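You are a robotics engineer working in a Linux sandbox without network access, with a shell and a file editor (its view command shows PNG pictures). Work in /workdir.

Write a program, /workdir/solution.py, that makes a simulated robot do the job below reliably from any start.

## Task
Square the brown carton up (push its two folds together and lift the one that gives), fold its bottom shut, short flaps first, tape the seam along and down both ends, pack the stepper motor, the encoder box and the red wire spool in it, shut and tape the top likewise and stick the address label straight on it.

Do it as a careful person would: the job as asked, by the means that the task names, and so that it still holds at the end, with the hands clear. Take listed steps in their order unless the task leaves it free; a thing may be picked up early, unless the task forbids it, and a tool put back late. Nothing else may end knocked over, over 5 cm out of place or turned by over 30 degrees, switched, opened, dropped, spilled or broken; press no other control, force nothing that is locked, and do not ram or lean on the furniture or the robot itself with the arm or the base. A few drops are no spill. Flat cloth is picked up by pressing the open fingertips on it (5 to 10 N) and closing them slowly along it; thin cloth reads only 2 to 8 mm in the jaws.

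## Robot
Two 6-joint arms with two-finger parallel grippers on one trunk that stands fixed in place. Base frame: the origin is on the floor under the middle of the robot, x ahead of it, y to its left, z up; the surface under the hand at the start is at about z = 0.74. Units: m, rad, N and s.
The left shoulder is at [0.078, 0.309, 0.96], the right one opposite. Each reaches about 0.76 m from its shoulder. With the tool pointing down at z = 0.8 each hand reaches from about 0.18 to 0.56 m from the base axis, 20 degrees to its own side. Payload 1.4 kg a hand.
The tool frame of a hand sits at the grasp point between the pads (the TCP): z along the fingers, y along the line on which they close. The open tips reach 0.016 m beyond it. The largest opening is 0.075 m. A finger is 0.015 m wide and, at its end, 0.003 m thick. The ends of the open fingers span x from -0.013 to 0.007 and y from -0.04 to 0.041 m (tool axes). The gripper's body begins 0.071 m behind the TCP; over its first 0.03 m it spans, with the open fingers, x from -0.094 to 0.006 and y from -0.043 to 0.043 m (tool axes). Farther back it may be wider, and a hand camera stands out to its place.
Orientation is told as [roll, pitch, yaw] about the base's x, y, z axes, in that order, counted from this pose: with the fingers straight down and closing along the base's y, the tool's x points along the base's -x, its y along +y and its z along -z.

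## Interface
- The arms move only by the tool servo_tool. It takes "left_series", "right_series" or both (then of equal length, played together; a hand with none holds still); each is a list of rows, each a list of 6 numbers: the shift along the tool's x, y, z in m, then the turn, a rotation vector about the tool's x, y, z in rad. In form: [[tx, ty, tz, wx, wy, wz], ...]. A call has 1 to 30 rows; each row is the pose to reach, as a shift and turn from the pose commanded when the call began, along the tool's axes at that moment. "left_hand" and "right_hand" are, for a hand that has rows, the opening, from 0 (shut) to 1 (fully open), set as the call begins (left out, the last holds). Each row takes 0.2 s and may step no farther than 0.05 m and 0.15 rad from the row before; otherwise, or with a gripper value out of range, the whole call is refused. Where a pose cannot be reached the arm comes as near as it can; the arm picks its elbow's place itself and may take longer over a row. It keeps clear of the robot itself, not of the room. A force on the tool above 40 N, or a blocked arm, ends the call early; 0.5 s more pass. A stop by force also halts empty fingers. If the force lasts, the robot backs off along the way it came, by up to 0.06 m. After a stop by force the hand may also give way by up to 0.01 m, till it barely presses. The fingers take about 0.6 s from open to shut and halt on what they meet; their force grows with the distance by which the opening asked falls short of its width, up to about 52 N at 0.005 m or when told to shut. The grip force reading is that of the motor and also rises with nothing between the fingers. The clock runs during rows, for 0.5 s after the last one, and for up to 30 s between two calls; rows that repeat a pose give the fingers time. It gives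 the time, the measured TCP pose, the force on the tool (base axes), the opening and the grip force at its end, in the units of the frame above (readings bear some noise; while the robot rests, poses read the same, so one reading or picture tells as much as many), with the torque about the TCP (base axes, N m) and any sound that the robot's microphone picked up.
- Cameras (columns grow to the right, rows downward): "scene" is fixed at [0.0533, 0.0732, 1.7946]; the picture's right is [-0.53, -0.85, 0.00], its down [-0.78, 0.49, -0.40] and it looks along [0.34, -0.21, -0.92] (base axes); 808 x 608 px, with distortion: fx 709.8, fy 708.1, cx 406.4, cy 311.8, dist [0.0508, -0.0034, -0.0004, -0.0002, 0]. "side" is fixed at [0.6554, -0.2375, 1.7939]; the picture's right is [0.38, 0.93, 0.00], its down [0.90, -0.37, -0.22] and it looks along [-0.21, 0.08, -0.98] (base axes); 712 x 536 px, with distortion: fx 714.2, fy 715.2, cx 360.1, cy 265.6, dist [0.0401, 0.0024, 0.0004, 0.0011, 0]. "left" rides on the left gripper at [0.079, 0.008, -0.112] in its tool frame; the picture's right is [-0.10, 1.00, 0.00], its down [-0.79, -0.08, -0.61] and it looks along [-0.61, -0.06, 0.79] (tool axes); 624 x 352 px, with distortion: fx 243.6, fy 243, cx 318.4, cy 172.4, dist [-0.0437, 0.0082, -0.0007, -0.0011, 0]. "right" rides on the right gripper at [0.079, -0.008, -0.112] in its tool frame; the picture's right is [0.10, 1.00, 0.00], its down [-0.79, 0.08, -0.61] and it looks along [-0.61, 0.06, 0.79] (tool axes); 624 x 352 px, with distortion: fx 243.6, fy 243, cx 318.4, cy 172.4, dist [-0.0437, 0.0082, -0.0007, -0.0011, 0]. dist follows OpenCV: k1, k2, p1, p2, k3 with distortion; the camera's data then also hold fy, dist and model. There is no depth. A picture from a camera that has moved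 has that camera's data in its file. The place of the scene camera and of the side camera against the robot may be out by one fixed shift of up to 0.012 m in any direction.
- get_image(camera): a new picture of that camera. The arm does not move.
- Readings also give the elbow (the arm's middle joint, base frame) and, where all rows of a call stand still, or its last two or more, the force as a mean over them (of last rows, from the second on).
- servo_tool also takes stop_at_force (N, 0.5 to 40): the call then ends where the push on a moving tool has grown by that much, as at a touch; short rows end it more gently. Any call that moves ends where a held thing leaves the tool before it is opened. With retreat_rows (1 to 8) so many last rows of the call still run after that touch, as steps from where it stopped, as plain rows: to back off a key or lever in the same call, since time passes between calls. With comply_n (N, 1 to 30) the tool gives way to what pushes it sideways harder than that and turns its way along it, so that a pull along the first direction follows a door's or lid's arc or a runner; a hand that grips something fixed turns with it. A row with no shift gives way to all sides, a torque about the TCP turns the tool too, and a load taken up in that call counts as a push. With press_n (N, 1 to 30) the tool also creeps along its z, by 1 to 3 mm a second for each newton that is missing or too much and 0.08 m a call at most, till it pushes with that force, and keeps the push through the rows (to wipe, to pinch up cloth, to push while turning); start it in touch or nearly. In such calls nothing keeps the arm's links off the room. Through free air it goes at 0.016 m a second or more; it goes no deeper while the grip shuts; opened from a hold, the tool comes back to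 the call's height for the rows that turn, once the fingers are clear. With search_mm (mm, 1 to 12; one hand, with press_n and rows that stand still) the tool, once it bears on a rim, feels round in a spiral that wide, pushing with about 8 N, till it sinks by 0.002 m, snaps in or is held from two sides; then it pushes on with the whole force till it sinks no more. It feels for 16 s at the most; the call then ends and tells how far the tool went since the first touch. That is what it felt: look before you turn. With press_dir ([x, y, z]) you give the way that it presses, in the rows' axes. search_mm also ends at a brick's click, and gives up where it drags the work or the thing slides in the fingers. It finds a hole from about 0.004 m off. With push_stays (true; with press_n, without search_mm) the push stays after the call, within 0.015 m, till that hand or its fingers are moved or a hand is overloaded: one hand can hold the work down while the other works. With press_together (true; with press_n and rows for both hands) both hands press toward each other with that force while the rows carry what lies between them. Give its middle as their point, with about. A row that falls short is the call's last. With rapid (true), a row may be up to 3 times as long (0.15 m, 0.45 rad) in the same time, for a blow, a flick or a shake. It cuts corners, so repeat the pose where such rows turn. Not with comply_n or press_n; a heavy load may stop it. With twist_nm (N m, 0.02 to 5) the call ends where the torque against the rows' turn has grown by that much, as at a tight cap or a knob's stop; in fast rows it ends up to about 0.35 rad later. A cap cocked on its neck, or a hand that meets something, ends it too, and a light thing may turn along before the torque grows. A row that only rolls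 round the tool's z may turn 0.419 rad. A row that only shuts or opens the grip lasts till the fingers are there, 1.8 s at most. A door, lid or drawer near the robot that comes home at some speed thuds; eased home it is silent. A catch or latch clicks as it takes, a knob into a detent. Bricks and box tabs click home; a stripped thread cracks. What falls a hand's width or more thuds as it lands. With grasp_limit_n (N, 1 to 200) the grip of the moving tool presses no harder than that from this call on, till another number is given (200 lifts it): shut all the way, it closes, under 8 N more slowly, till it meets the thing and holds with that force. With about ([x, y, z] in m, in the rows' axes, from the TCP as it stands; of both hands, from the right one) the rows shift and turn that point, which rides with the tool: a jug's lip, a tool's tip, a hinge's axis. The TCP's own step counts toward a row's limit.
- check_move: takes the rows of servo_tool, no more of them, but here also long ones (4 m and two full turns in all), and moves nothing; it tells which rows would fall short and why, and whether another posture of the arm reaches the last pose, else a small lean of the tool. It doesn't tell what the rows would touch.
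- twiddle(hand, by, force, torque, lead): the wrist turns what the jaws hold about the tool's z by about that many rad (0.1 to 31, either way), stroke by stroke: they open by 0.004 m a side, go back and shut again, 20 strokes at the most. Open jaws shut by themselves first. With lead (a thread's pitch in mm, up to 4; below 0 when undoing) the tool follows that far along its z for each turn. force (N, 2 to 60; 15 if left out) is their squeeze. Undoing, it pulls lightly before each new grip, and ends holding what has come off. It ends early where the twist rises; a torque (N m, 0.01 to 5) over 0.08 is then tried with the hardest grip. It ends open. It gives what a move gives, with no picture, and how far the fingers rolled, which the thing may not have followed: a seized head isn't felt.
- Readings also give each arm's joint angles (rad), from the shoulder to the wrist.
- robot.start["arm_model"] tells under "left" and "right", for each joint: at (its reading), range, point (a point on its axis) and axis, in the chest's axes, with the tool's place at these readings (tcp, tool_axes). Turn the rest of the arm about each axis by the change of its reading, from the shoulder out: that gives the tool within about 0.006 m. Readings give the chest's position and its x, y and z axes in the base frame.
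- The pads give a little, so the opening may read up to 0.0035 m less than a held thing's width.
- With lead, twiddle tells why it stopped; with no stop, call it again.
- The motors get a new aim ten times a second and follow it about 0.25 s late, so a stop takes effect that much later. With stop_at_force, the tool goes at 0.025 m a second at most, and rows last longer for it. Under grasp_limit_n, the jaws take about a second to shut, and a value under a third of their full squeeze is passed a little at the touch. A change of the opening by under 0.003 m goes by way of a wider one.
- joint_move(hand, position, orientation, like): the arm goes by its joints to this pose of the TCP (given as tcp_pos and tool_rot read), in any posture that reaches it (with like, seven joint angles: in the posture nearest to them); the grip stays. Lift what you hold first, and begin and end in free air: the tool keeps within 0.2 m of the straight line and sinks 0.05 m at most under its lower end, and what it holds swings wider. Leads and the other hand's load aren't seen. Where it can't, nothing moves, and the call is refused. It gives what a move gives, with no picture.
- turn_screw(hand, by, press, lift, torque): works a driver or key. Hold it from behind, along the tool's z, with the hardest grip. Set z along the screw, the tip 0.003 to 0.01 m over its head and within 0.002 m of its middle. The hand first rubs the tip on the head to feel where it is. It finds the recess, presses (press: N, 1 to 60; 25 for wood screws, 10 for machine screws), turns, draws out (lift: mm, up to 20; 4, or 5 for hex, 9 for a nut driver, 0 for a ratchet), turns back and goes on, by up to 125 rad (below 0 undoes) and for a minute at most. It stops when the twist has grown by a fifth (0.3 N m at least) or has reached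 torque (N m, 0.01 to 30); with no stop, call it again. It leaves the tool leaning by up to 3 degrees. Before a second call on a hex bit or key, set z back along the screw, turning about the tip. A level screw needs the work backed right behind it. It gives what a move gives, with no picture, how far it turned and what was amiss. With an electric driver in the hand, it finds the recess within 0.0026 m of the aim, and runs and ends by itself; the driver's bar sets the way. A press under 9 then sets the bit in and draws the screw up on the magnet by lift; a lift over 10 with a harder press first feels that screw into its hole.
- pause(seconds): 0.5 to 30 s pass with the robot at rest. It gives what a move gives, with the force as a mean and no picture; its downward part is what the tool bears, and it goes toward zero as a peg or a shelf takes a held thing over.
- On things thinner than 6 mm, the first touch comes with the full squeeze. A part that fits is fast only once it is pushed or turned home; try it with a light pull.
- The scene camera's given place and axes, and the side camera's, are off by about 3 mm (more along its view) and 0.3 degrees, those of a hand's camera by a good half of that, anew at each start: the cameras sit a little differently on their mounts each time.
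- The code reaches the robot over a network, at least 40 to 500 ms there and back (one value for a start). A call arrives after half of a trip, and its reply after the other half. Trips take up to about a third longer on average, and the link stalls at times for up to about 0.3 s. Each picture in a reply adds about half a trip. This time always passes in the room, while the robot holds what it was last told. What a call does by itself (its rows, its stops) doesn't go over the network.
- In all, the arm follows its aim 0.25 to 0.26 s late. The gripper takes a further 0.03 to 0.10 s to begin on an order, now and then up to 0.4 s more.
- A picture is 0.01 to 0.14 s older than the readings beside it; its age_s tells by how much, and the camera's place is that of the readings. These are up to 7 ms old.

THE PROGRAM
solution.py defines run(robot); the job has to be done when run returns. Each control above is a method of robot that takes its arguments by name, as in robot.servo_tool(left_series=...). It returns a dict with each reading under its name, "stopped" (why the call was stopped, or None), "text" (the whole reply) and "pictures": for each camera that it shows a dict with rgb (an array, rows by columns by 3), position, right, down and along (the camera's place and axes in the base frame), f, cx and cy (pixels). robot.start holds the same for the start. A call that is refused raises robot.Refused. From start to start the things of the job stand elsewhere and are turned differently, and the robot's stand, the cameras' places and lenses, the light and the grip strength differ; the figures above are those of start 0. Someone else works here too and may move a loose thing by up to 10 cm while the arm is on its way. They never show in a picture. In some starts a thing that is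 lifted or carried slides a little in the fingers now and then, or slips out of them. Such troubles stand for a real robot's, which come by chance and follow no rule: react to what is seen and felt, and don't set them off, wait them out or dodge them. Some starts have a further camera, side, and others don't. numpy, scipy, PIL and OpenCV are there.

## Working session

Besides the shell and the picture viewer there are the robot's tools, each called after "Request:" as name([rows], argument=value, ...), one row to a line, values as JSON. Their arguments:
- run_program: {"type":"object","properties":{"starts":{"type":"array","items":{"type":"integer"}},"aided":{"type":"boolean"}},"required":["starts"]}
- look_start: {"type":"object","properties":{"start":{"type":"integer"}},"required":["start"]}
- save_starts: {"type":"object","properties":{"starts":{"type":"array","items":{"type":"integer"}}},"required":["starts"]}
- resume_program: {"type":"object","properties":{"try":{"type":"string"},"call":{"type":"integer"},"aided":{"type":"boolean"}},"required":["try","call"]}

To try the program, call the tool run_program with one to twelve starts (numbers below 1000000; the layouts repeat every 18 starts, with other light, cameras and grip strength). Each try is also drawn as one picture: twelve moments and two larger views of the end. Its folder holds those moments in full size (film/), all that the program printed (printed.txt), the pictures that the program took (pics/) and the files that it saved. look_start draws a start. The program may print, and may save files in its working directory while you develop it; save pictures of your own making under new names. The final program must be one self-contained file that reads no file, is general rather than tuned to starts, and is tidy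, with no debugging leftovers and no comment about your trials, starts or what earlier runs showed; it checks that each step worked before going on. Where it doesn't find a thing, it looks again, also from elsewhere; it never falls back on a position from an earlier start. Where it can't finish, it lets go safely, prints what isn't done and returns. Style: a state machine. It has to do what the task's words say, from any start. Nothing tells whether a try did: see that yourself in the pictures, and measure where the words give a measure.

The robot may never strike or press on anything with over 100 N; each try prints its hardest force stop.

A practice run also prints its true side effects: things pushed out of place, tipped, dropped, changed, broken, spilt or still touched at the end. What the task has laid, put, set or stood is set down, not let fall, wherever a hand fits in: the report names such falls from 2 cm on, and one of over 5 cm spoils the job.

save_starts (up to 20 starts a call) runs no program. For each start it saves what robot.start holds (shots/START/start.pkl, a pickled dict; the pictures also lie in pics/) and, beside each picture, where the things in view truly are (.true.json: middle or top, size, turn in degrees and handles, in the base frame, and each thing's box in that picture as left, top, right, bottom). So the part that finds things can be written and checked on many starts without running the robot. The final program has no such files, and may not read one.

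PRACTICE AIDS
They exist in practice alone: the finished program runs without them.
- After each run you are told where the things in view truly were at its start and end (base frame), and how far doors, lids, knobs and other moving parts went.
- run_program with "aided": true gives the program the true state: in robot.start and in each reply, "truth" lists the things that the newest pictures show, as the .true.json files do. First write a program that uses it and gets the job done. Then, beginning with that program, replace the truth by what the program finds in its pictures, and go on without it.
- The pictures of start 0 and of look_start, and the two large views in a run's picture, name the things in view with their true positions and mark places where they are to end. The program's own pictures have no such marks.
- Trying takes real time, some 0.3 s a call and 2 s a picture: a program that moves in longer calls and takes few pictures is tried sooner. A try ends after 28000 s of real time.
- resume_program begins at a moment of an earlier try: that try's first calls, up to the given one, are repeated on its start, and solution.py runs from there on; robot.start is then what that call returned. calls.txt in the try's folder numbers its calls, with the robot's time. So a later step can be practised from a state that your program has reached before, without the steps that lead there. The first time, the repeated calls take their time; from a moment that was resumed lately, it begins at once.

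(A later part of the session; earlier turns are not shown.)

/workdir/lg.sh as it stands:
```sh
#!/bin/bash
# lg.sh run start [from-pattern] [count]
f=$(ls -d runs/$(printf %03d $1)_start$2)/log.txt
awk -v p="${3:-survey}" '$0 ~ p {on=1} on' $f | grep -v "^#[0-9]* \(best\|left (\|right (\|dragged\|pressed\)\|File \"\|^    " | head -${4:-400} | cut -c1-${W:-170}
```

```bash
cd /workdir && W=190 ./lg.sh 43 10 "== #197" 32; echo; W=190 ./lg.sh 43 0 "== #242" 60
```

```text
== #197 t=399 stand_up
#197 carry (-77 65 -16) 0.82 (74 60 125) 0.76 |l 394,-18,1011 lag -2,1,4 F 1,-1,0 |r 372,-307,1004 lag -1,3,2 F 2,-4,-2 |=
#201 squeezed |l 323,-94,846 lag 21,-13,24 F -6,8,1 |r 477,-277,844 lag -18,19,2 F -1,-1,1 |C365,-208,866 y-50 t90 bb:90 fb:90 lb:90 rb:90 rw:88 
#202 carried -2,1,-1 |l 408,-39,884 lag -5,-12,11 F 2,7,2 |r 413,-274,887 lag -9,15,1 F -1,-6,0 |C440,-157,898 y-96 t141 bb:90 fb:90 lb:90 rb:90 rw:88 
#203 released |l 408,-8,861 lag -2,2,1 F -1,0,0 |r 406,-299,864 lag -1,-2,-1 F -2,6,1 |C490,-161,787 y-96 t90 bb:90 lb:90 rb:90 rw:88 
== #203 t=419 stand_up
#207 fit carton share 0.75 err 48,0,0 [ 3  4  1  0 -1]=
#207 carry (-92 65 -60) 1.00 (73 68 87) 0.83 |l 373,-14,963 lag -1,0,5 F 1,0,-1 |r 371,-297,961 lag -1,-2,3 F 2,-6,-2 |=
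#211 squeezed |l 440,-35,806 lag -9,-15,7 F 5,6,-1 |r 414,-267,800 lag -2,14,10 F 1,-8,-2 |C493,-156,788 y-97 t90 bb:90 fb:90 lb:89 rb:89 rw:88 
#212 carried -2,0,-1 |l 410,-37,834 lag -6,-13,9 F 1,8,1 |r 410,-272,838 lag -6,12,-1 F -2,-4,2 |C410,-152,764 y-90 t13 bb:90 fb:90 lb:89 rb:89 rw:88 
#213 released |l 406,-9,810 lag 0,1,3 F -1,0,-1 |r 407,-301,814 lag -1,-2,-2 F -2,5,1 |C391,-150,742 y-90 t0 bb:90 fb:90 lb:89 rb:89 rw:88 
== #213 t=442 stand_up
#217 fit carton share 0.92 err 82,-4,0 [-3  2 -2  0 -1]=
#217 carry (-90 65 -60) 0.78 (70 60 104) 0.70 |l 370,-14,936 lag 0,-1,0 F 2,0,-1 |r 330,-304,959 lag 0,-2,2 F 1,-5,-2 |=
#221 squeezed |l 447,-40,808 lag -6,-16,7 F 2,6,-1 |r 441,-273,800 lag -5,16,10 F 1,-7,-2 |C394,-151,743 y-91 t1 bb:90 fb:90 lb:89 lt:3 rb:89 rw:88 
#222 carried -5,2,-6 |l 416,-40,847 lag -11,-11,-2 F 1,7,4 |r 411,-274,836 lag -9,16,2 F 0,-6,0 |C424,-154,773 y-91 t43 bb:90 fb:90 lb:89 rb:89 rw:88 
#223 released |l 403,-6,803 lag 0,1,4 F 2,-2,-3 |r 402,-299,809 lag 0,-2,-1 F -1,3,2 |C381,-147,742 y-95 t0 bb:90 fb:90 lb:89 rb:89 rw:88 
== #223 t=463 stand_up
#227 fit carton share 0.93 err 82,-11,0 [-2  0 -3  0  0]=
#227 carry (-92 65 -60) 1.00 (68 60 104) 1.00 |l 371,-15,931 lag 1,1,4 F 0,0,-1 |r 349,-285,930 lag -2,1,2 F 0,-2,1 |=
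#231 squeezed |l 445,-42,807 lag -8,-15,6 F 1,5,0 |r 422,-272,801 lag -3,14,9 F 3,-12,-4 |C384,-148,742 y-96 t1 bb:90 fb:90 lb:89 lt:3 rb:89 rw:88 
#232 carried -5,2,-5 |l 414,-39,844 lag -10,-11,0 F 3,6,1 |r 412,-274,836 lag -9,16,2 F 0,-7,0 |C414,-154,770 y-91 t37 bb:90 fb:90 lb:89 rb:89 rw:88 
#233 released |l 404,-7,804 lag -1,1,5 F 1,-1,-1 |r 404,-300,810 lag -1,-1,-1 F 1,-3,-3 |C374,-147,742 y-92 t0 bb:90 fb:90 lb:89 rb:89 rw:88 
== #233 t=487 stand_up
#237 fit carton share 0.91 err 82,-7,0 [-3  0 -2  0 -1]=
#237 carry (-90 65 -59) 0.85 (69 60 104) 1.00 |l 373,-12,928 lag -2,-2,6 F 2,1,0 |r 346,-283,930 lag 0,-1,1 F 2,0,-1 |=
#241 squeezed |l 432,-40,805 lag -6,-15,9 F 0,6,0 |r 423,-271,802 lag -5,14,8 F -3,-3,1 |C376,-149,742 y-92 t0 bb:90 fb:90 lb:89 lt:3 rb:89 rw:88 
#242 carried -6,2,-8 |l 413,-40,844 lag -8,-10,0 F 2,7,3 |r 415,-274,842 lag -12,16,-3 F -2,-3,2 |C421,-153,770 y-89 t39 bb:90 fb:90 lb:89 rb:89 rw:88 
#243 released |l 403,-5,803 lag -1,0,3 F 2,-1,-3 |r 403,-297,807 lag -1,-3,-1 F -1,2,1 |C368,-149,742 y-87 t0 bb:90 fb:90 lb:89 rb:89 rw:88 
== #243 t=510 stand_up
#243 RECOVER |l 403,-5,803 lag -1,0,3 F 2,-1,-3 |r 403,-297,807 lag -1,-3,-1 F -1,2,1 |=
Not done: the job is left off at the step "stand up".

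== #242 t=492 pack
#242 carry (-71 60 -44) 0.81 (69 60 104) 0.97 |l 363,-17,931 lag -1,1,3 F 2,0,0 |r 368,-298,927 lag 0,-2,2 F 0,-3,-1 |=
#246 squeezed |l 404,-45,792 lag -4,-17,11 F -1,6,2 |r 395,-275,788 lag -4,13,7 F -4,-1,1 |C492,-163,788 y-91 t90 bb:90 fb:90 lb:89 rb:89 rw:87 
#247 carried 0,1,-1 |l 430,-40,791 lag -6,-16,12 F -2,7,0 |r 427,-272,789 lag -5,16,5 F -1,-4,1 |C520,-157,788 y-90 t90 bb:90 fb:90 lb:89 rb:89 rw:87 
#248 released |l 428,-9,786 lag -1,3,2 F 2,-2,-1 |r 427,-301,788 lag 0,0,0 F -5,6,3 |C521,-157,787 y-90 t90 bb:90 fb:90 lb:89 rb:89 rw:87 
== #248 t=509 pack
#252 fit carton share 0.87 err -9,1,0 [1 7 1 5 7]C521,-157,787 y-90 t90 bb:90 lb:89 rb:89 rw:87 
#255 fit stepper motor share 0.44 err -10,11,2 
#255 take right stepper motor (75 52 0) (80 52 0) 0.422 |r 246,164,830 lag -1,-1,-3 F -2,-2,2 |C521,-157,787 y-90 t90 bb:90 fb:90 lb:89 rb:89 
#261 gripped 0.042 -1,0,-1 |r 255,211,760 lag 0,1,-2 F 0,0,1 |C521,-157,787 y-90 t90 bb:90 fb:90 lb:89 
#266 put 0.042 3,2,1 |r 435,-75,767 lag 5,4,4 F -1,-1,0 |C521,-157,787 y-90 t90 bb:90 fb:90 lb:89 rb:89 rw:87 
== #268 t=552 pack
#271 fit encoder box share 0.67 err -13,7,1 
#271 take left encoder box (-12 48 0) (-69 48 0) 0.381 |l 386,140,839 lag -1,0,-1 F 0,0,4 |C521,-157,787 y-90 t90 bb:90 lb:89 
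#277 gripped 0.048 3,-1,1 |l 422,134,765 lag -1,1,-1 F -1,0,-1 |C521,-157,787 y-90 t90 bb:90 fb:90 lb:89 
#282 put 0.048 11,-39,73 |l 446,-271,850 lag -19,65,-128 F -5,5,16 |C521,-166,805 y-89 t89 bb:90 fb:90 lb:89 rt:-59 rw:87 
pack: the encoder box could not be set down
#282 RECOVER |l 446,-271,850 lag -19,65,-128 F -5,5,16 |=
#287 put 0.048 5,-3,0 |l 423,133,765 lag 2,1,0 F -1,0,2 |C519,-170,787 y-87 t90 bb:90 fb:90 lb:89 rt:-36 
== #291 t=599 pack
#295 fit carton share 0.84 err -8,4,0 [2 9 4 9 2]C519,-170,787 y-87 t90 bb:90 lb:89 rb:89 rt:-36 rw:87 
#298 fit encoder box share 0.61 err -13,9,1 
#298 take left encoder box (-11 48 0) (-66 48 0) 0.341 |l 381,140,835 lag 0,2,2 F 4,-2,-1 |C519,-170,787 y-87 t90 bb:90 lb:89 rt:-36 
#304 gripped 0.048 3,-3,2 |l 423,133,766 lag -1,3,-2 F 0,0,2 |C519,-170,787 y-87 t90 bb:90 fb:90 lb:89 rt:-36 
#309 put 0.048 0,-3,3 |l 438,-245,776 lag 1,-3,1 F -10,13,2 |C519,-170,787 y-87 t90 bb:90 fb:90 lb:89 rb:89 rt:-36 rw:87 
== #311 t=634 pack
#313 fit red wire spool share 0.55 err -8,7,0 
#313 take left red wire spool (-128 24 0) (-36 24 0) 0.052 |l 320,148,820 lag 1,2,2 F -2,4,0 |C519,-170,787 y-87 t90 bb:90 lb:89 rt:-36 rw:87 
#319 gripped 0.051 1,-1,1 |l 332,165,754 lag 0,1,0 F 0,0,0 |=
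#324 put 0.051 8,-10,39 |l 419,-180,801 lag -16,22,-78 F 0,1,19 |C518,-170,787 y-87 t90 bb:90 bt:9 fb:90 lb:89 rb:89 rw:87 
pack: the red wire spool could not be set down
#324 RECOVER |l 419,-180,801 lag -16,22,-78 F 0,1,19 |=
#329 put 0.051 2,-1,-1 |l 333,165,753 lag 0,1,-3 F -1,1,4 |C515,-171,787 y-89 t90 bb:90 fb:90 lb:89 rt:-36 
== #333 t=683 pack
#337 fit carton share 0.77 err -7,4,0 [ 2 10  4  8 -1]C515,-171,787 y-89 t90 bb:90 lb:89 rb:89 rt:-36 rw:87 
#340 fit red wire spool share 1.00 err -10,6,0 
#340 take right red wire spool (-11 15 -180) (80 15 180) 0.102 |r 301,169,826 lag -2,5,-3 F -4,-14,-1 |C515,-171,787 y-89 t90 bb:90 fb:90 lb:89 rb:89 
#346 gripped 0.051 1,1,2 |r 344,168,755 lag -1,0,-3 F 1,4,1 |=
#352 STOPPED in row 4 (right hand): the force on the tool passed it
#353 put 0.051 41,14,20 |r 461,-131,784 lag -89,-19,-72 F 6,-4,25 |C514,-184,787 y-102 t90 bb:90 bt:119 fb:90 lb:89 rb:89 rw:87 
pack: the red wire spool could not be set down
#353 RECOVER |r 461,-131,784 lag -89,-19,-72 F 6,-4,25 |=
#359 put 0.051 1,-4,3 |r 343,162,758 lag 12,5,8 F 2,5,2 |C497,-193,787 y-106 t90 bb:90 bt:69 fb:90 lb:89 rb:89 
== #363 t=760 pack
#367 fit carton share 0.84 err -7,4,0 [ 3 10  4  6  3]C497,-193,787 y-106 t90 bb:90 bt:69 lb:89 rb:89 rt:-35 rw:87 
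#367 carry (-87 56 -1) 0.74 (82 65 59) 0.80 |l 346,-5,959 lag 0,0,0 F -2,1,0 |r 342,-283,945 lag 6,-1,3 F 3,-1,1 |=
#371 squeezed |l 441,-58,792 lag -12,-21,8 F -6,9,3 |r 360,-279,785 lag 22,10,11 F -1,-5,0 |C497,-196,787 y-106 t90 bb:90 bt:69 fb:90 lb:89 rb:89 rt:-31 rw:87 
#372 carried 8,3,0 |l 437,-43,793 lag -11,-17,11 F 2,4,0 |r 402,-273,784 lag 22,17,12 F -5,-4,3 |C519,-168,787 y-95 t90 bb:90 bt:69 fb:90 lb:89 rb:89 rt:-31 rw:87 
#373 released |l 435,-6,786 lag 1,2,3 F 3,-1,-1 |r 416,-302,782 lag 20,2,7 F 2,1,-1 |C524,-162,787 y-93 t90 bb:90 bt:69 lb:89 rb:89 rt:-31 rw:87 
== #373 t=782 pack
#377 fit carton share 0.85 err -6,3,0 [3 9 2 3 5]C523,-162,787 y-93 t90 bb:90 bt:69 lb:89 rb:89 rt:-26 rw:87 
#380 fit red wire spool share 0.57 err -7,8,0 
#380 take left red wire spool (-131 24 0) (-42 24 0) 0.077 |l 317,133,812 lag 0,1,0 F 0,-2,1 |C523,-162,787 y-93 t90 bb:90 bt:69 fb:90 lb:89 rt:-26 
#386 gripped 0.051 1,0,-1 |l 333,162,752 lag 1,0,0 F 0,0,0 |=
#391 put 0.051 25,-18,43 |l 444,-172,804 lag -39,31,-75 F 0,3,12 |C519,-165,787 y-94 t90 bb:90 bt:116 fb:90 lb:89 rb:89 rw:87 
pack: the red wire spool could not be set down
#391 RECOVER |l 444,-172,804 lag -39,31,-75 F 0,3,12 |=
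#396 put 0.051 4,-1,1 |l 336,161,753 lag -2,0,-5 F -1,0,4 |C508,-171,787 y-100 t90 bb:90 bt:63 fb:90 lb:89 rt:-26 
TOO MUCH TROUBLE
== #400 t=841 end
```

```bash
cd /workdir && cat src/plan.py && sed -n 1,45p src/find.py && cat tools/f1.py && grep -h "carried" runs/04[23]_start*/log.txt | sed 's/|l.*|/|/' | cut -c1-60 | tr '\n' ';'
```

```text
# The hand as balls in the tool frame: x, y, z, radius, and the share of the opening by which the ball moves along y.
FINGER = [(-.004, .013, .003), (.004, .013, .003), (.003, -.002, .004), (-.016, -.002, .004), (0, -.022, .007),
          (-.03, -.02, .006), (-.004, -.045, .011), (-.03, -.045, .011), (-.06, -.045, .008), (-.085, -.052, .008)]
HAND = np.array([(x, s * r, z, r, s / 2) for x, z, r in FINGER for s in (-1, 1)]
                + [(x, y, -.071, .014, 0) for x in (-.083, -.045, -.005) for y in (-.032, 0, .032)]
                + [(-.044, 0, z, .032, 0) for z in (-.1, -.135, -.166)]
                + [(.025, 0, -.085, .008, 0), (.052, 0, -.1, .008, 0), (.085, 0, -.117, .022, 0)])
LINK_RADII = V(.036, .036, .04, .035, .035, .035, .04)
NO_LOAD = np.zeros((0, 4))


def box(T, *half):
    return inv(T), V(*half)


TRUNK = [box(frame([0, 0, .8]), .14, .43, .075), box(frame([-.02, 0, 1.3]), .06, .06, .6)]
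TABLE_TOP = box(frame([.6, -.2, TABLE - .05]), .5, 1, .05)


def distances(points, boxes):
    """From each point to the nearest obstacle: a box, or a set of balls."""
    least = np.full(points.shape[:-1], 1.0)
    for where, size in boxes:
        if len(size) == 3:
            d = np.abs(apply(where, points)) - size
            least = np.minimum(least, np.linalg.norm(np.maximum(d, 0), axis=-1) + np.minimum(d.max(-1), 0))
        else:
            least = np.minimum(least, (cdist(points.reshape(-1, 3), where) - size).min(1).reshape(least.shape))
    return least


def orientations(yaws, tilts, rolls):
    return np.array([tilted(rad(y), rad(t), rad(r)) for y in yaws for t in tilts for r in rolls])


ANY_WAY = orientations(range(-180, 180, 15), range(10, 81, 10), range(-180, 180, 20))


class Limb:
    """An arm with its hand at some opening and what that carries, as balls."""

    def __init__(self, arm, opening=0.0, load=NO_LOAD):
        self.arm = arm
        self.local = np.r_[HAND[:, :3] + np.outer(HAND[:, 4] * opening, EY), load[:, :3]]
        self.radii = np.r_[HAND[:, 3], load[:, 3], LINK_RADII]
        # The farther a ball lies from the fingertips, the more room it should keep.
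        self.room = np.full(len(self.radii), 0.02)
        self.room[:len(HAND)] = np.clip(0.25 * np.hypot(HAND[:, 0], HAND[:, 2] - .016) - 0.002, 0.003, 0.02)
        self.tips = np.r_[HAND[:, 2] > -.01, np.ones(len(load)), 0 * LINK_RADII] > 0

    def balls(self, q):
        poses, (_, _, hinge, wrist) = self.arm.pose(q), self.arm.joints(q)
        hand = np.einsum('nij,mj->nmi', poses[:, :3, :3], self.local) + poses[:, None, :3, 3]
        out = np.stack([np.cos(q[:, 0]), np.sin(q[:, 0]), 0 * q[:, 0]], -1)
        motor, fore = (out * np.sin(a)[:, None] + EZ * np.cos(a)[:, None] for a in (q[:, 1:4].sum(1) - math.pi / 2, q[:, 1] + q[:, 2]))
        links = [wrist + .03 * motor, wrist + .06 * motor] + [hinge - d * fore for d in (0, .06, .12, .18, .24)]
        return np.concatenate([hand, np.stack(links, 1)], 1)

    def body(self, q):
        """The arm in this posture as an obstacle."""
        return self.balls(q[None])[0], self.radii

    def clearance(self, q, boxes):
        return distances(self.balls(q), boxes) - self.radii

    def rate(self, poses, boxes, touching=True):
        """Joint angles and a mark for each pose: 1 is ample room in the joints and round the hand, 0 is none."""
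        q, room = self.arm.solve(np.reshape(poses, (-1, 4, 4)))
        mark = np.minimum(room / 0.3, 1)
        ok = mark > -0.5
        if ok.any() and boxes:
            free = self.clearance(q[ok], boxes) / self.room
            mark[ok] = np.minimum(mark[ok], free[:, ~self.tips if touching else slice(None)].min(1))
        return q, mark

    def chain(self, stations, keep=250):
        """One pose from each station (poses, boxes), so that all are well marked and the joints move little."""
        cost, chains, before = V(0), [[]], None
        for poses, boxes in stations:
            q, mark = self.rate(poses, boxes)
            own = 3 * (1 - mark) ** 2
            top = np.argsort(own, kind='stable')[:max(keep, np.sum(mark > 0.6))]
            total = cost[:, None] + (np.zeros(len(top)) if before is None else ((before[:, None] - q[top]) ** 2).sum(-1))
            chains = [chains[j] + [(poses[i], mark[i])] for i, j in zip(top, total.argmin(0))]
            cost, before = total.min(0) + own[top], q[top]
        chain = chains[int(cost.argmin())]
        return [T for T, _ in chain], min(m for _, m in chain)

    def route(self, start, goal, boxes):
        """Sets of joint angles that lead from start to goal well clear of the obstacles."""
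        ends = np.minimum(self.clearance(np.array([start, goal]), boxes), 0.03)

        def cost(a, b):
            a, b = np.broadcast_arrays(a, b)
            q = a[..., None, :] + np.linspace(0, 1, 12)[:, None] * (b - a)[..., None, :]
            q = q.reshape(-1, 6)
            away = [np.linalg.norm((q - end) * [.5, .5, .4, .2, .2, .1], axis=1)[:, None] for end in (start, goal)]
            need = np.minimum(np.minimum(ends[0] + 0.15 * away[0], ends[1] + 0.15 * away[1]), 0.03)
            lack = np.maximum(need - self.clearance(q, boxes), 0).max(1).reshape(a.shape[:-1] + (-1,)).max(-1)
            return np.linalg.norm((b - a) * [2, 2, 1.5, 1, 1, 1], axis=-1) + 1e4 * lack ** 2, lack

        def near(q):
            T = self.arm.pose(q)
            steps = [h * EZ - b * T[:3, 2] - r * level(q[0]) for h, b, r in (
                (.06, 0, 0), (.13, 0, 0), (.2, 0, .04), (0, .06, 0), (.06, .08, 0), (.06, 0, .08), (.13, 0, .1), (.25, .05, .1))]
            steps += [V(0, y, h) for y in (-.1, .1) for h in (.03, .14)]
            return np.r_[[q], self.arm.within(self.arm.solve(np.array([shifted(T, d) for d in steps]))[0])]
        if cost(start, goal)[1] < 0.004:
            return [goal]
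        first, last = near(start), near(goal)
        for attempt in range(3):
            legs = cost(start, first[:, None]), cost(first[:, None], last), cost(last[None], goal)
            total, lack = sum(c for c, _ in legs), np.maximum(np.maximum(legs[0][1], legs[1][1]), legs[2][1])
            i, j = np.unravel_index(total.argmin(), total.shape)
            if lack[i, j] < 0.012 + 0.006 * attempt:
                return [first[i], last[j], goal]
            shake = np.random.default_rng(attempt).normal(0, 0.35, (2, 16, 6))
            first, last = (np.r_[[q], self.arm.within(q + d)] for q, d in zip((first[i], last[j]), shake))
        raise Trouble('no free way for the arm')


def like_card(view):
    return np.clip(view.warm / 0.45, -0.5, 2.2) - 3 * np.clip(2 * view.red - view.warm - 0.15, 0, 0.3)


def like_brown(view):
    return np.clip(1.6 - abs(view.warm - 0.52) / 0.15, 0, 1) * (view.red < 0.42)


def like_table(view):
    return np.clip(view.warm / 0.13, 0, 1) * np.clip(1 - view.shade / 0.8, 0, 1) * (view.warm < 0.3) + like_brown(view)


def like_red(view):
    return np.clip((2 * view.red - view.warm - 0.15) / 0.3, 0, 1)


def like_blue(view):
    return np.clip((-view.warm - 0.3) / 0.3, 0, 1)


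def like_dark(view):
    return np.clip((view.shade - 0.3) / 0.4, 0, 1) * (view.warm < 0.05)


def like_thing(view):
    """Whatever is colder, redder or much darker than the table."""
    return np.clip(np.maximum(np.maximum((0.12 - view.warm) / 0.12, like_red(view)), (view.shade - 0.6) / 0.4), 0, 1)


def like_paper(view):
    return np.clip(0.6 - 1.2 * view.shade, -0.3, 1) - np.clip(view.warm / 0.25, 0, 0.6)


def like_print(view):
    """Paper with brown pictures on it."""
    return np.clip((0.12 - view.warm) / 0.1, 0, 1) * (view.warm > -0.06) * (view.shade < 0.5) + like_brown(view)


CELL = 0.005
MAP = np.dstack(np.meshgrid(np.arange(0.1, 0.95, CELL), np.arange(-0.85, 0.42, CELL), indexing='ij'))


def overhead(views, likeness, height):
exec(open('/workdir/tools/sim.py').read().split("if __name__")[0])
def mk(n):
    global START
    START=n; rec=Rec(Sim(n)); j=Dev(rec); rec.bot=j.bot; j.places,j.front,j.left=stock(j.eyes,None); return j
#120 carried 2,4,-5 |C350,-169,921 y-86 t114 rw:90 ;#130 carried 3,3,0 |C355,-162,867 y-90 t90 rw:90 ;#171 carried -2,4,0 |C365,-203,867 y-61 t90 bb:50 fb:52 lb:8;#92 carried 2,1,-4 |C359,-167,874 y-100 t90 rw:116 ;#111 carried -4,-1,-1 |C349,-144,866 y-93 t90 lb:71 rb:71 rw;#143 carried -5,2,-1 |C358,-194,866 y-61 t90 bb:50 fb:53 lb:;#91 carried 0,1,-7 |C340,-163,918 y-92 t113 rw:97 ;#132 carried -5,2,-2 |C361,-195,866 y-63 t90 bb:50 fb:52 lb:;#106 carried 4,0,-5 |C379,-151,877 y-72 t92 rw:54 ;#116 carried 3,-1,0 |C345,-188,866 y-101 t90 rw:118 ;#158 carried -2,3,0 |C371,-216,867 y-51 t90 bb:50 fb:52 lb:8;#227 carried -3,1,-7 |C445,-162,911 y-93 t153 bb:90 fb:90 lb;#237 carried -7,1,-22 |C465,-157,771 y-90 t41 bb:90 fb:90 lb;#247 carried 0,1,-1 |C520,-157,788 y-90 t90 bb:90 fb:90 lb:8;#372 carried 8,3,0 |C519,-168,787 y-95 t90 bb:90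 bt:69 fb:90;#92 carried 2,1,-3 |C353,-171,877 y-97 t91 rw:115 ;#133 carried -4,3,-1 |C365,-206,866 y-52 t90 bb:50 fb:52 lb:;#202 carried -2,1,-1 |C440,-157,898 y-96 t141 bb:90 fb:90 lb;#212 carried -2,0,-1 |C410,-152,764 y-90 t13 bb:90 fb:90 lb:;#222 carried -5,2,-6 |C424,-154,773 y-91 t43 bb:90 fb:90 lb:;#232 carried -5,2,-5 |C414,-154,770 y-91 t37 bb:90 fb:90 lb:;#242 carried -6,2,-8 |C421,-153,770 y-89 t39 bb:90 fb:90 lb:;#91 carried 0,0,-8 |C338,-160,917 y-92 t112 rw:95 ;#132 carried -3,1,-2 |C366,-205,866 y-54 t90 bb:50 fb:52 lb:;#201 carried 2,0,0 |C429,-157,915 y-93 t159 bb:90 fb:90 lb:9;#211 carried 1,1,-3 |C500,-154,787 y-91 t78 bb:90 fb:90 lb:8;
```

```bash
cd /workdir && W=200 ./lg.sh 43 3 "#309 gripped" 28; grep -n "^30[89] \|^31[012] " runs/043_start3/calls.txt | cut -c1-200; sed -n 45,195p src/find.py
```

```text
#309 gripped 0.048 0,0,1 |r 392,74,766 lag 1,-1,-3 F -1,-1,1 |=
#310 STOPPED in row 5 (right hand): the held thing left the tool; t
pack: a move ended early: stopped in row 5 (right hand): the held thing left the tool; the commanded pose is now the measured one
#310 RECOVER |r 394,70,829 lag 0,0,1 F -3,-9,-1 |=
#311 STOPPED in row 1 (right hand): the held thing left the tool; t
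== #314 t=621 pack
#318 fit carton share 0.80 err -3,2,1 [2 5 2 6 2]C513,-168,787 y-90 t90 bb:90 lb:89 rb:89 rt:-35 rw:87 
#321 fit encoder box share 1.00 err -9,4,1 
#321 take left encoder box (-30 48 0) (-69 48 0) 0.410 |l 363,90,837 lag 1,0,1 F -1,3,0 |C513,-168,787 y-90 t90 bb:90 fb:90 lb:89 rt:-35 
#327 gripped 0.048 0,0,-1 |l 387,64,764 lag 0,0,-1 F -1,0,1 |=
#332 put 0.048 2,-3,3 |l 435,-241,774 lag 1,-2,-1 F -1,2,1 |C513,-168,787 y-90 t90 bb:90 fb:90 lb:89 rb:89 rt:-35 rw:87 
== #334 t=655 pack
#336 fit red wire spool share 0.54 err -6,1,0 
#336 take left red wire spool (-134 24 0) (-39 24 0) 0.071 |l 279,59,835 lag 0,2,2 F 3,-3,-2 |C513,-168,787 y-90 t90 bb:90 fb:90 lb:89 rt:-35 
#342 gripped 0.051 1,-2,1 |l 275,54,754 lag 0,0,-1 F 0,1,0 |C513,-168,787 y-90 t90 bb:90 fb:90 lb:89 rb:89 rt:-35 
#347 put 0.051 8,-11,36 |l 418,-175,797 lag -10,10,-50 F -2,3,12 |C513,-168,787 y-90 t90 bb:90 bt:9 fb:90 lb:89 rb:89 rw:87 
pack: the red wire spool could not be set down
#347 RECOVER |l 418,-175,797 lag -10,10,-50 F -2,3,12 |=
#352 put 0.051 2,-3,5 |l 276,53,759 lag 0,0,-10 F -1,1,8 |C511,-168,787 y-92 t90 bb:90 fb:90 lb:89 rb:89 rt:-35 
TOO MUCH TROUBLE
== #356 t=702 end
real 1169 s, sim 702
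308:308 607.3 s servo_tool
309:309 609.7 s servo_tool
310:310 612.5 s servo_tool
311:311 613.3 s servo_tool
312:312 614.7 s servo_tool
def overhead(views, likeness, height):
    """A map of the table from above: the mean likeness of what the views show at this height over it."""
    points = np.dstack([MAP, np.full(MAP.shape[:2], TABLE + height)])
    total, weight = 0, 0.03
    for view in views:
        uv, depth = view.project(points)
        ray = view.pose[:3, 3] - points
        w = (depth > 0.05) * (sample(view.hidden, uv) == 0) * ray[..., 2] ** 2 / (ray ** 2).sum(-1)
        total, weight = total + w * sample(likeness(view).astype(np.float32), uv), weight + w
    return (total / weight).astype(np.float32)


def search(views, patches, yaws, allowed=True):
    """The x, y and yaw at which the patches (likeness, height, x, y, half length, half width, rim) stand out best, and how well."""
    maps = [overhead(views, *patch[:2]) for patch in patches]
    reach = int(max(math.hypot(abs(x) + a + rim, abs(y) + b + rim) for _, _, x, y, a, b, rim in patches) / CELL) + 1
    grid = CELL * np.dstack(np.mgrid[-reach:reach + 1, -reach:reach + 1])
    best = None
    for yaw in np.radians(yaws):
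        score = 0
        for image, (_, _, x, y, a, b, rim) in zip(maps, patches):
            out = (abs(grid @ Rz(yaw)[:2, :2] - [x, y]) - [a, b]).max(-1)
            inner, ring = np.clip(0.5 - out / CELL, 0, 1), (out > 0) & (out < rim)
            score = score + cv2.filter2D(image, -1, inner / inner.sum() - ring / max(ring.sum(), 1), borderType=cv2.BORDER_CONSTANT)
        score = np.where(allowed, score / len(patches), -1)
        cell = np.unravel_index(score.argmax(), score.shape)
        if best is None or score[cell] > best[1]:
            best = V(*MAP[cell], yaw), float(score[cell])
    return best


def table_edges(views, middle):
    """The x of the table's front edge and the y of its left edge, given a place on it."""
    top = overhead(views, like_table, 0)
    xs, ys = MAP[:, 0, 0], MAP[0, :, 1]

    def end(steps, strip):
        """The first of these steps at which the table has fallen off."""
        profile = np.minimum(np.percentile(strip, 75, axis=1), 0.8)
        fall = np.convolve(np.pad(profile, 4, 'edge'), [-1] * 4 + [0] + [1] * 4, 'valid') / 4
        first = np.argmax(fall > min(0.25, 0.9 * fall.max()))
        return float(steps[first + fall[first:first + 7].argmax()])
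    near, beyond = xs < middle[0], ys > middle[1] + 0.2
    front = end(xs[near][::-1], top[near][::-1, abs(ys - middle[1]) < 0.4])
    return front, end(ys[beyond], top[(xs > front) & (xs < front + 0.6)].T[beyond])


# The carton: half its inner length and width, the height of its walls, its flaps and its board.
LONG, SHORT, WALL, FLAP, BOARD = 0.11, 0.08, 0.091, 0.08, 0.0035
TUBE = WALL / 2 + FLAP
ITEMS = 'stepper motor', 'encoder box', 'red wire spool'
MOTOR, ENCODER, SPOOL = ITEMS
GUN, LABEL, LEAFLET, FLAT, CARTON = 'tape gun', 'label feeder', 'leaflet', 'flat carton', 'carton'


def part(x, y, z, *half, lean=0.0):
    return frame([x, y, z], Ry(lean)), V(*half)


# Each thing in its own frame on the table: its boxes, the patches by which it is found, its yaws and the least score of a find.
Kind = namedtuple('Kind', 'parts patches yaws least')
KINDS = {
    FLAT: Kind([part(-.08, 0, .0107, .11, TUBE, .0018), part(.08, 0, .0018, .11, TUBE, .0018),
                part(.11, 0, .008, .08, TUBE, .0018, lean=.035), part(-.11, 0, .0045, .08, TUBE, .0018, lean=.035)],
               [(like_brown, .008, 0, 0, .19, TUBE, .03)], range(0, 180, 3), .45),
    GUN: Kind([part(.036, .009, .029, .05, .05, .029), part(-.088, -.017, .029, .066, .011, .016), part(.115, -.035, .029, .04, .028, .029)],
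              [(like_red, .055, .036, .009, .03, .03, .02), (like_red, .04, -.088, -.017, .066, .011, .015)], range(-180, 180, 4), .3),
    LABEL: Kind([part(-.037, 0, .037, .06, .059, .037), part(0, 0, .075, .0475, .031, .001)],
                [(like_paper, .075, 0, 0, .0475, .031, .02), (like_dark, .075, -.073, 0, .022, .058, 0), (like_dark, .04, -.037, 0, .058, .058, .04)],
                range(90, 271, 5), .25),
    LEAFLET: Kind([part(.135, 0, .11, .04, .21, .163, lean=.63)],
                  [(like_print, 0, .03, 0, .03, .21, .025), (like_brown, .05, .04, 0, .03, .19, .02)], range(-30, 31, 3), .08),
    ENCODER: Kind([part(0, 0, .0225, .0375, .024, .0225)],
                  [(like_blue, .035, 0, 0, .0375, .024, .02), (like_thing, .045, 0, 0, .0375, .024, .015)], range(0, 180, 10), .15),
    SPOOL: Kind([part(0, 0, .019, .024, .024, .019)],
                [(like_red, .018, 0, 0, .03, .03, 0)] * 3 + [(like_thing, .035, 0, 0, .022, .022, .02)], [0, 45], .07),
    MOTOR: Kind([part(0, 0, .02, .021, .021, .02), part(0, 0, .05, .003, .003, .01)],
                [(like_thing, .038, 0, 0, .021, .021, .02), (like_thing, .008, 0, 0, .021, .021, .02)], range(0, 90, 15), .15),
}


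def boxes_of(name, place):
    return [box(on_table(*place) @ T, *half) for T, half in KINDS[name].parts]


def outline_of(name, place):
    """The convex parts whose outline the cameras are to find, and the likeness by which they do."""
    T = on_table(*place)
    if name == GUN:
        return [drum(T @ frame([.036, .009, .053]), .037, .002), solids(boxes_of(name, place))[1]]
    if name == SPOOL:
        return [drum(T @ frame([0, 0, .019]), .026, .019)]
    if name == MOTOR:
        return [np.concatenate([solid(T @ frame([0, 0, .02]), *half, .02) for half in ((.021, .017), (.017, .021))])]
    return solids(boxes_of(name, place))[name == LABEL:]


LIKENESS = {FLAT: like_card, GUN: like_red, LABEL: like_paper, ENCODER: like_thing, SPOOL: like_thing, MOTOR: like_thing}


def model_of(name, place, spread=0.012):
    return Model(lambda p: outline_of(name, p), LIKENESS[name], place, [spread, spread, 0.3 if name in ITEMS else 0.08])


def clear_of(name, place, margin):
    """The cells of the map that lie this far from a thing."""
    return distances(np.dstack([MAP, np.full(MAP.shape[:2], TABLE + 0.02)]), [(T, half + EZ) for T, half in boxes_of(name, place)]) > margin


def refine(eyes, name, views, place, reaches=(10, 8, 6, 4, 3)):
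    """The best fit of the thing's outline near a place, whose yaw may be unsure."""
    turns = {ENCODER: (0, 45, 90, 135), MOTOR: (0, 30, 60)}.get(name, (0,))
    return max((eyes.fit(views, [model_of(name, place + [0, 0, rad(turn)])], reaches) for turn in turns), key=lambda fit: fit.share)


def stays_left(views, place):
    """The flat carton's place, turned so that its x points to the fold that stays down: the slits lie nearer to that one."""
    def slits(x):
        points = apply(on_table(*place, .012), [(x + d, s * y, 0) for d in np.linspace(-.012, .012, 25) for y in (.07, .09, .11) for s in (-1, 1)])
        lines = [np.where(sample(v.hidden, uv) == 0, sample(v.shade, uv), np.nan) for v in views for uv in [v.project(points)[0].reshape(25, 6, 2)]]
        return np.nansum([np.ptp(line, axis=0) for line in lines])
    return place + [0, 0, math.pi * (slits(-.03) > slits(.03))]


def take_stock(eyes, views):
    """The places of all things that the views show, and the table's front and left edges; the cameras are calibrated on the way."""
    def find(name, allowed):
        place, score = search(views, KINDS[name].patches, KINDS[name].yaws, allowed)
        if score < KINDS[name].least:
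            raise Trouble('the %s is not to be seen' % name)
        return place
    fit = eyes.fit(views, [model_of(FLAT, find(FLAT, True), 0.02)], (30, 24, 16, 10, 6, 4))
    places = {FLAT: stays_left(views, fit.numbers)}
    eyes.balance(views, apply(on_table(*places[FLAT], .01), [(x, y, 0) for x in np.linspace(-.15, .15, 9) for y in np.linspace(-.1, .1, 7)]))
    front, left = table_edges(views, places[FLAT])
    X, Y = MAP[..., 0] - places[FLAT][0], MAP[..., 1] - places[FLAT][1]
    free = (MAP[..., 0] > front + 0.01) & (MAP[..., 1] < left - 0.015) & clear_of(FLAT, places[FLAT], 0.012)
    for name in (GUN, LABEL, LEAFLET, ENCODER, SPOOL, MOTOR):
        places[name] = find(name, free & ((abs(X - 0.27) < 0.15) & (abs(Y) < 0.25) if name == LEAFLET else True))
        if name in ITEMS:
            places[name] = refine(eyes, name, views, places[name]).numbers
        free &= clear_of(name, places[name], 0.06 if name == GUN else -0.01 if name == LABEL else 0.012)
        if name == GUN:
            free &= (MAP[..., 1] > places[name][1]) & (MAP[..., 0] < front + 0.6)
        if name == LEAFLET:
            free &= (MAP - places[name][:2]) @ level(places[name][2])[:2] < 0.03
    names = [name for name in places if name != LEAFLET]
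    fit = eyes.fit(views, [model_of(name, places[name]) for name in names], (14, 10, 8, 6, 4, 3))
    eyes.learn(fit._replace(slack={}))
    places.update(zip(names, fit.numbers.reshape(-1, 3)))
    return places, max(front + 0.008, 0.17), left - 0.005
```

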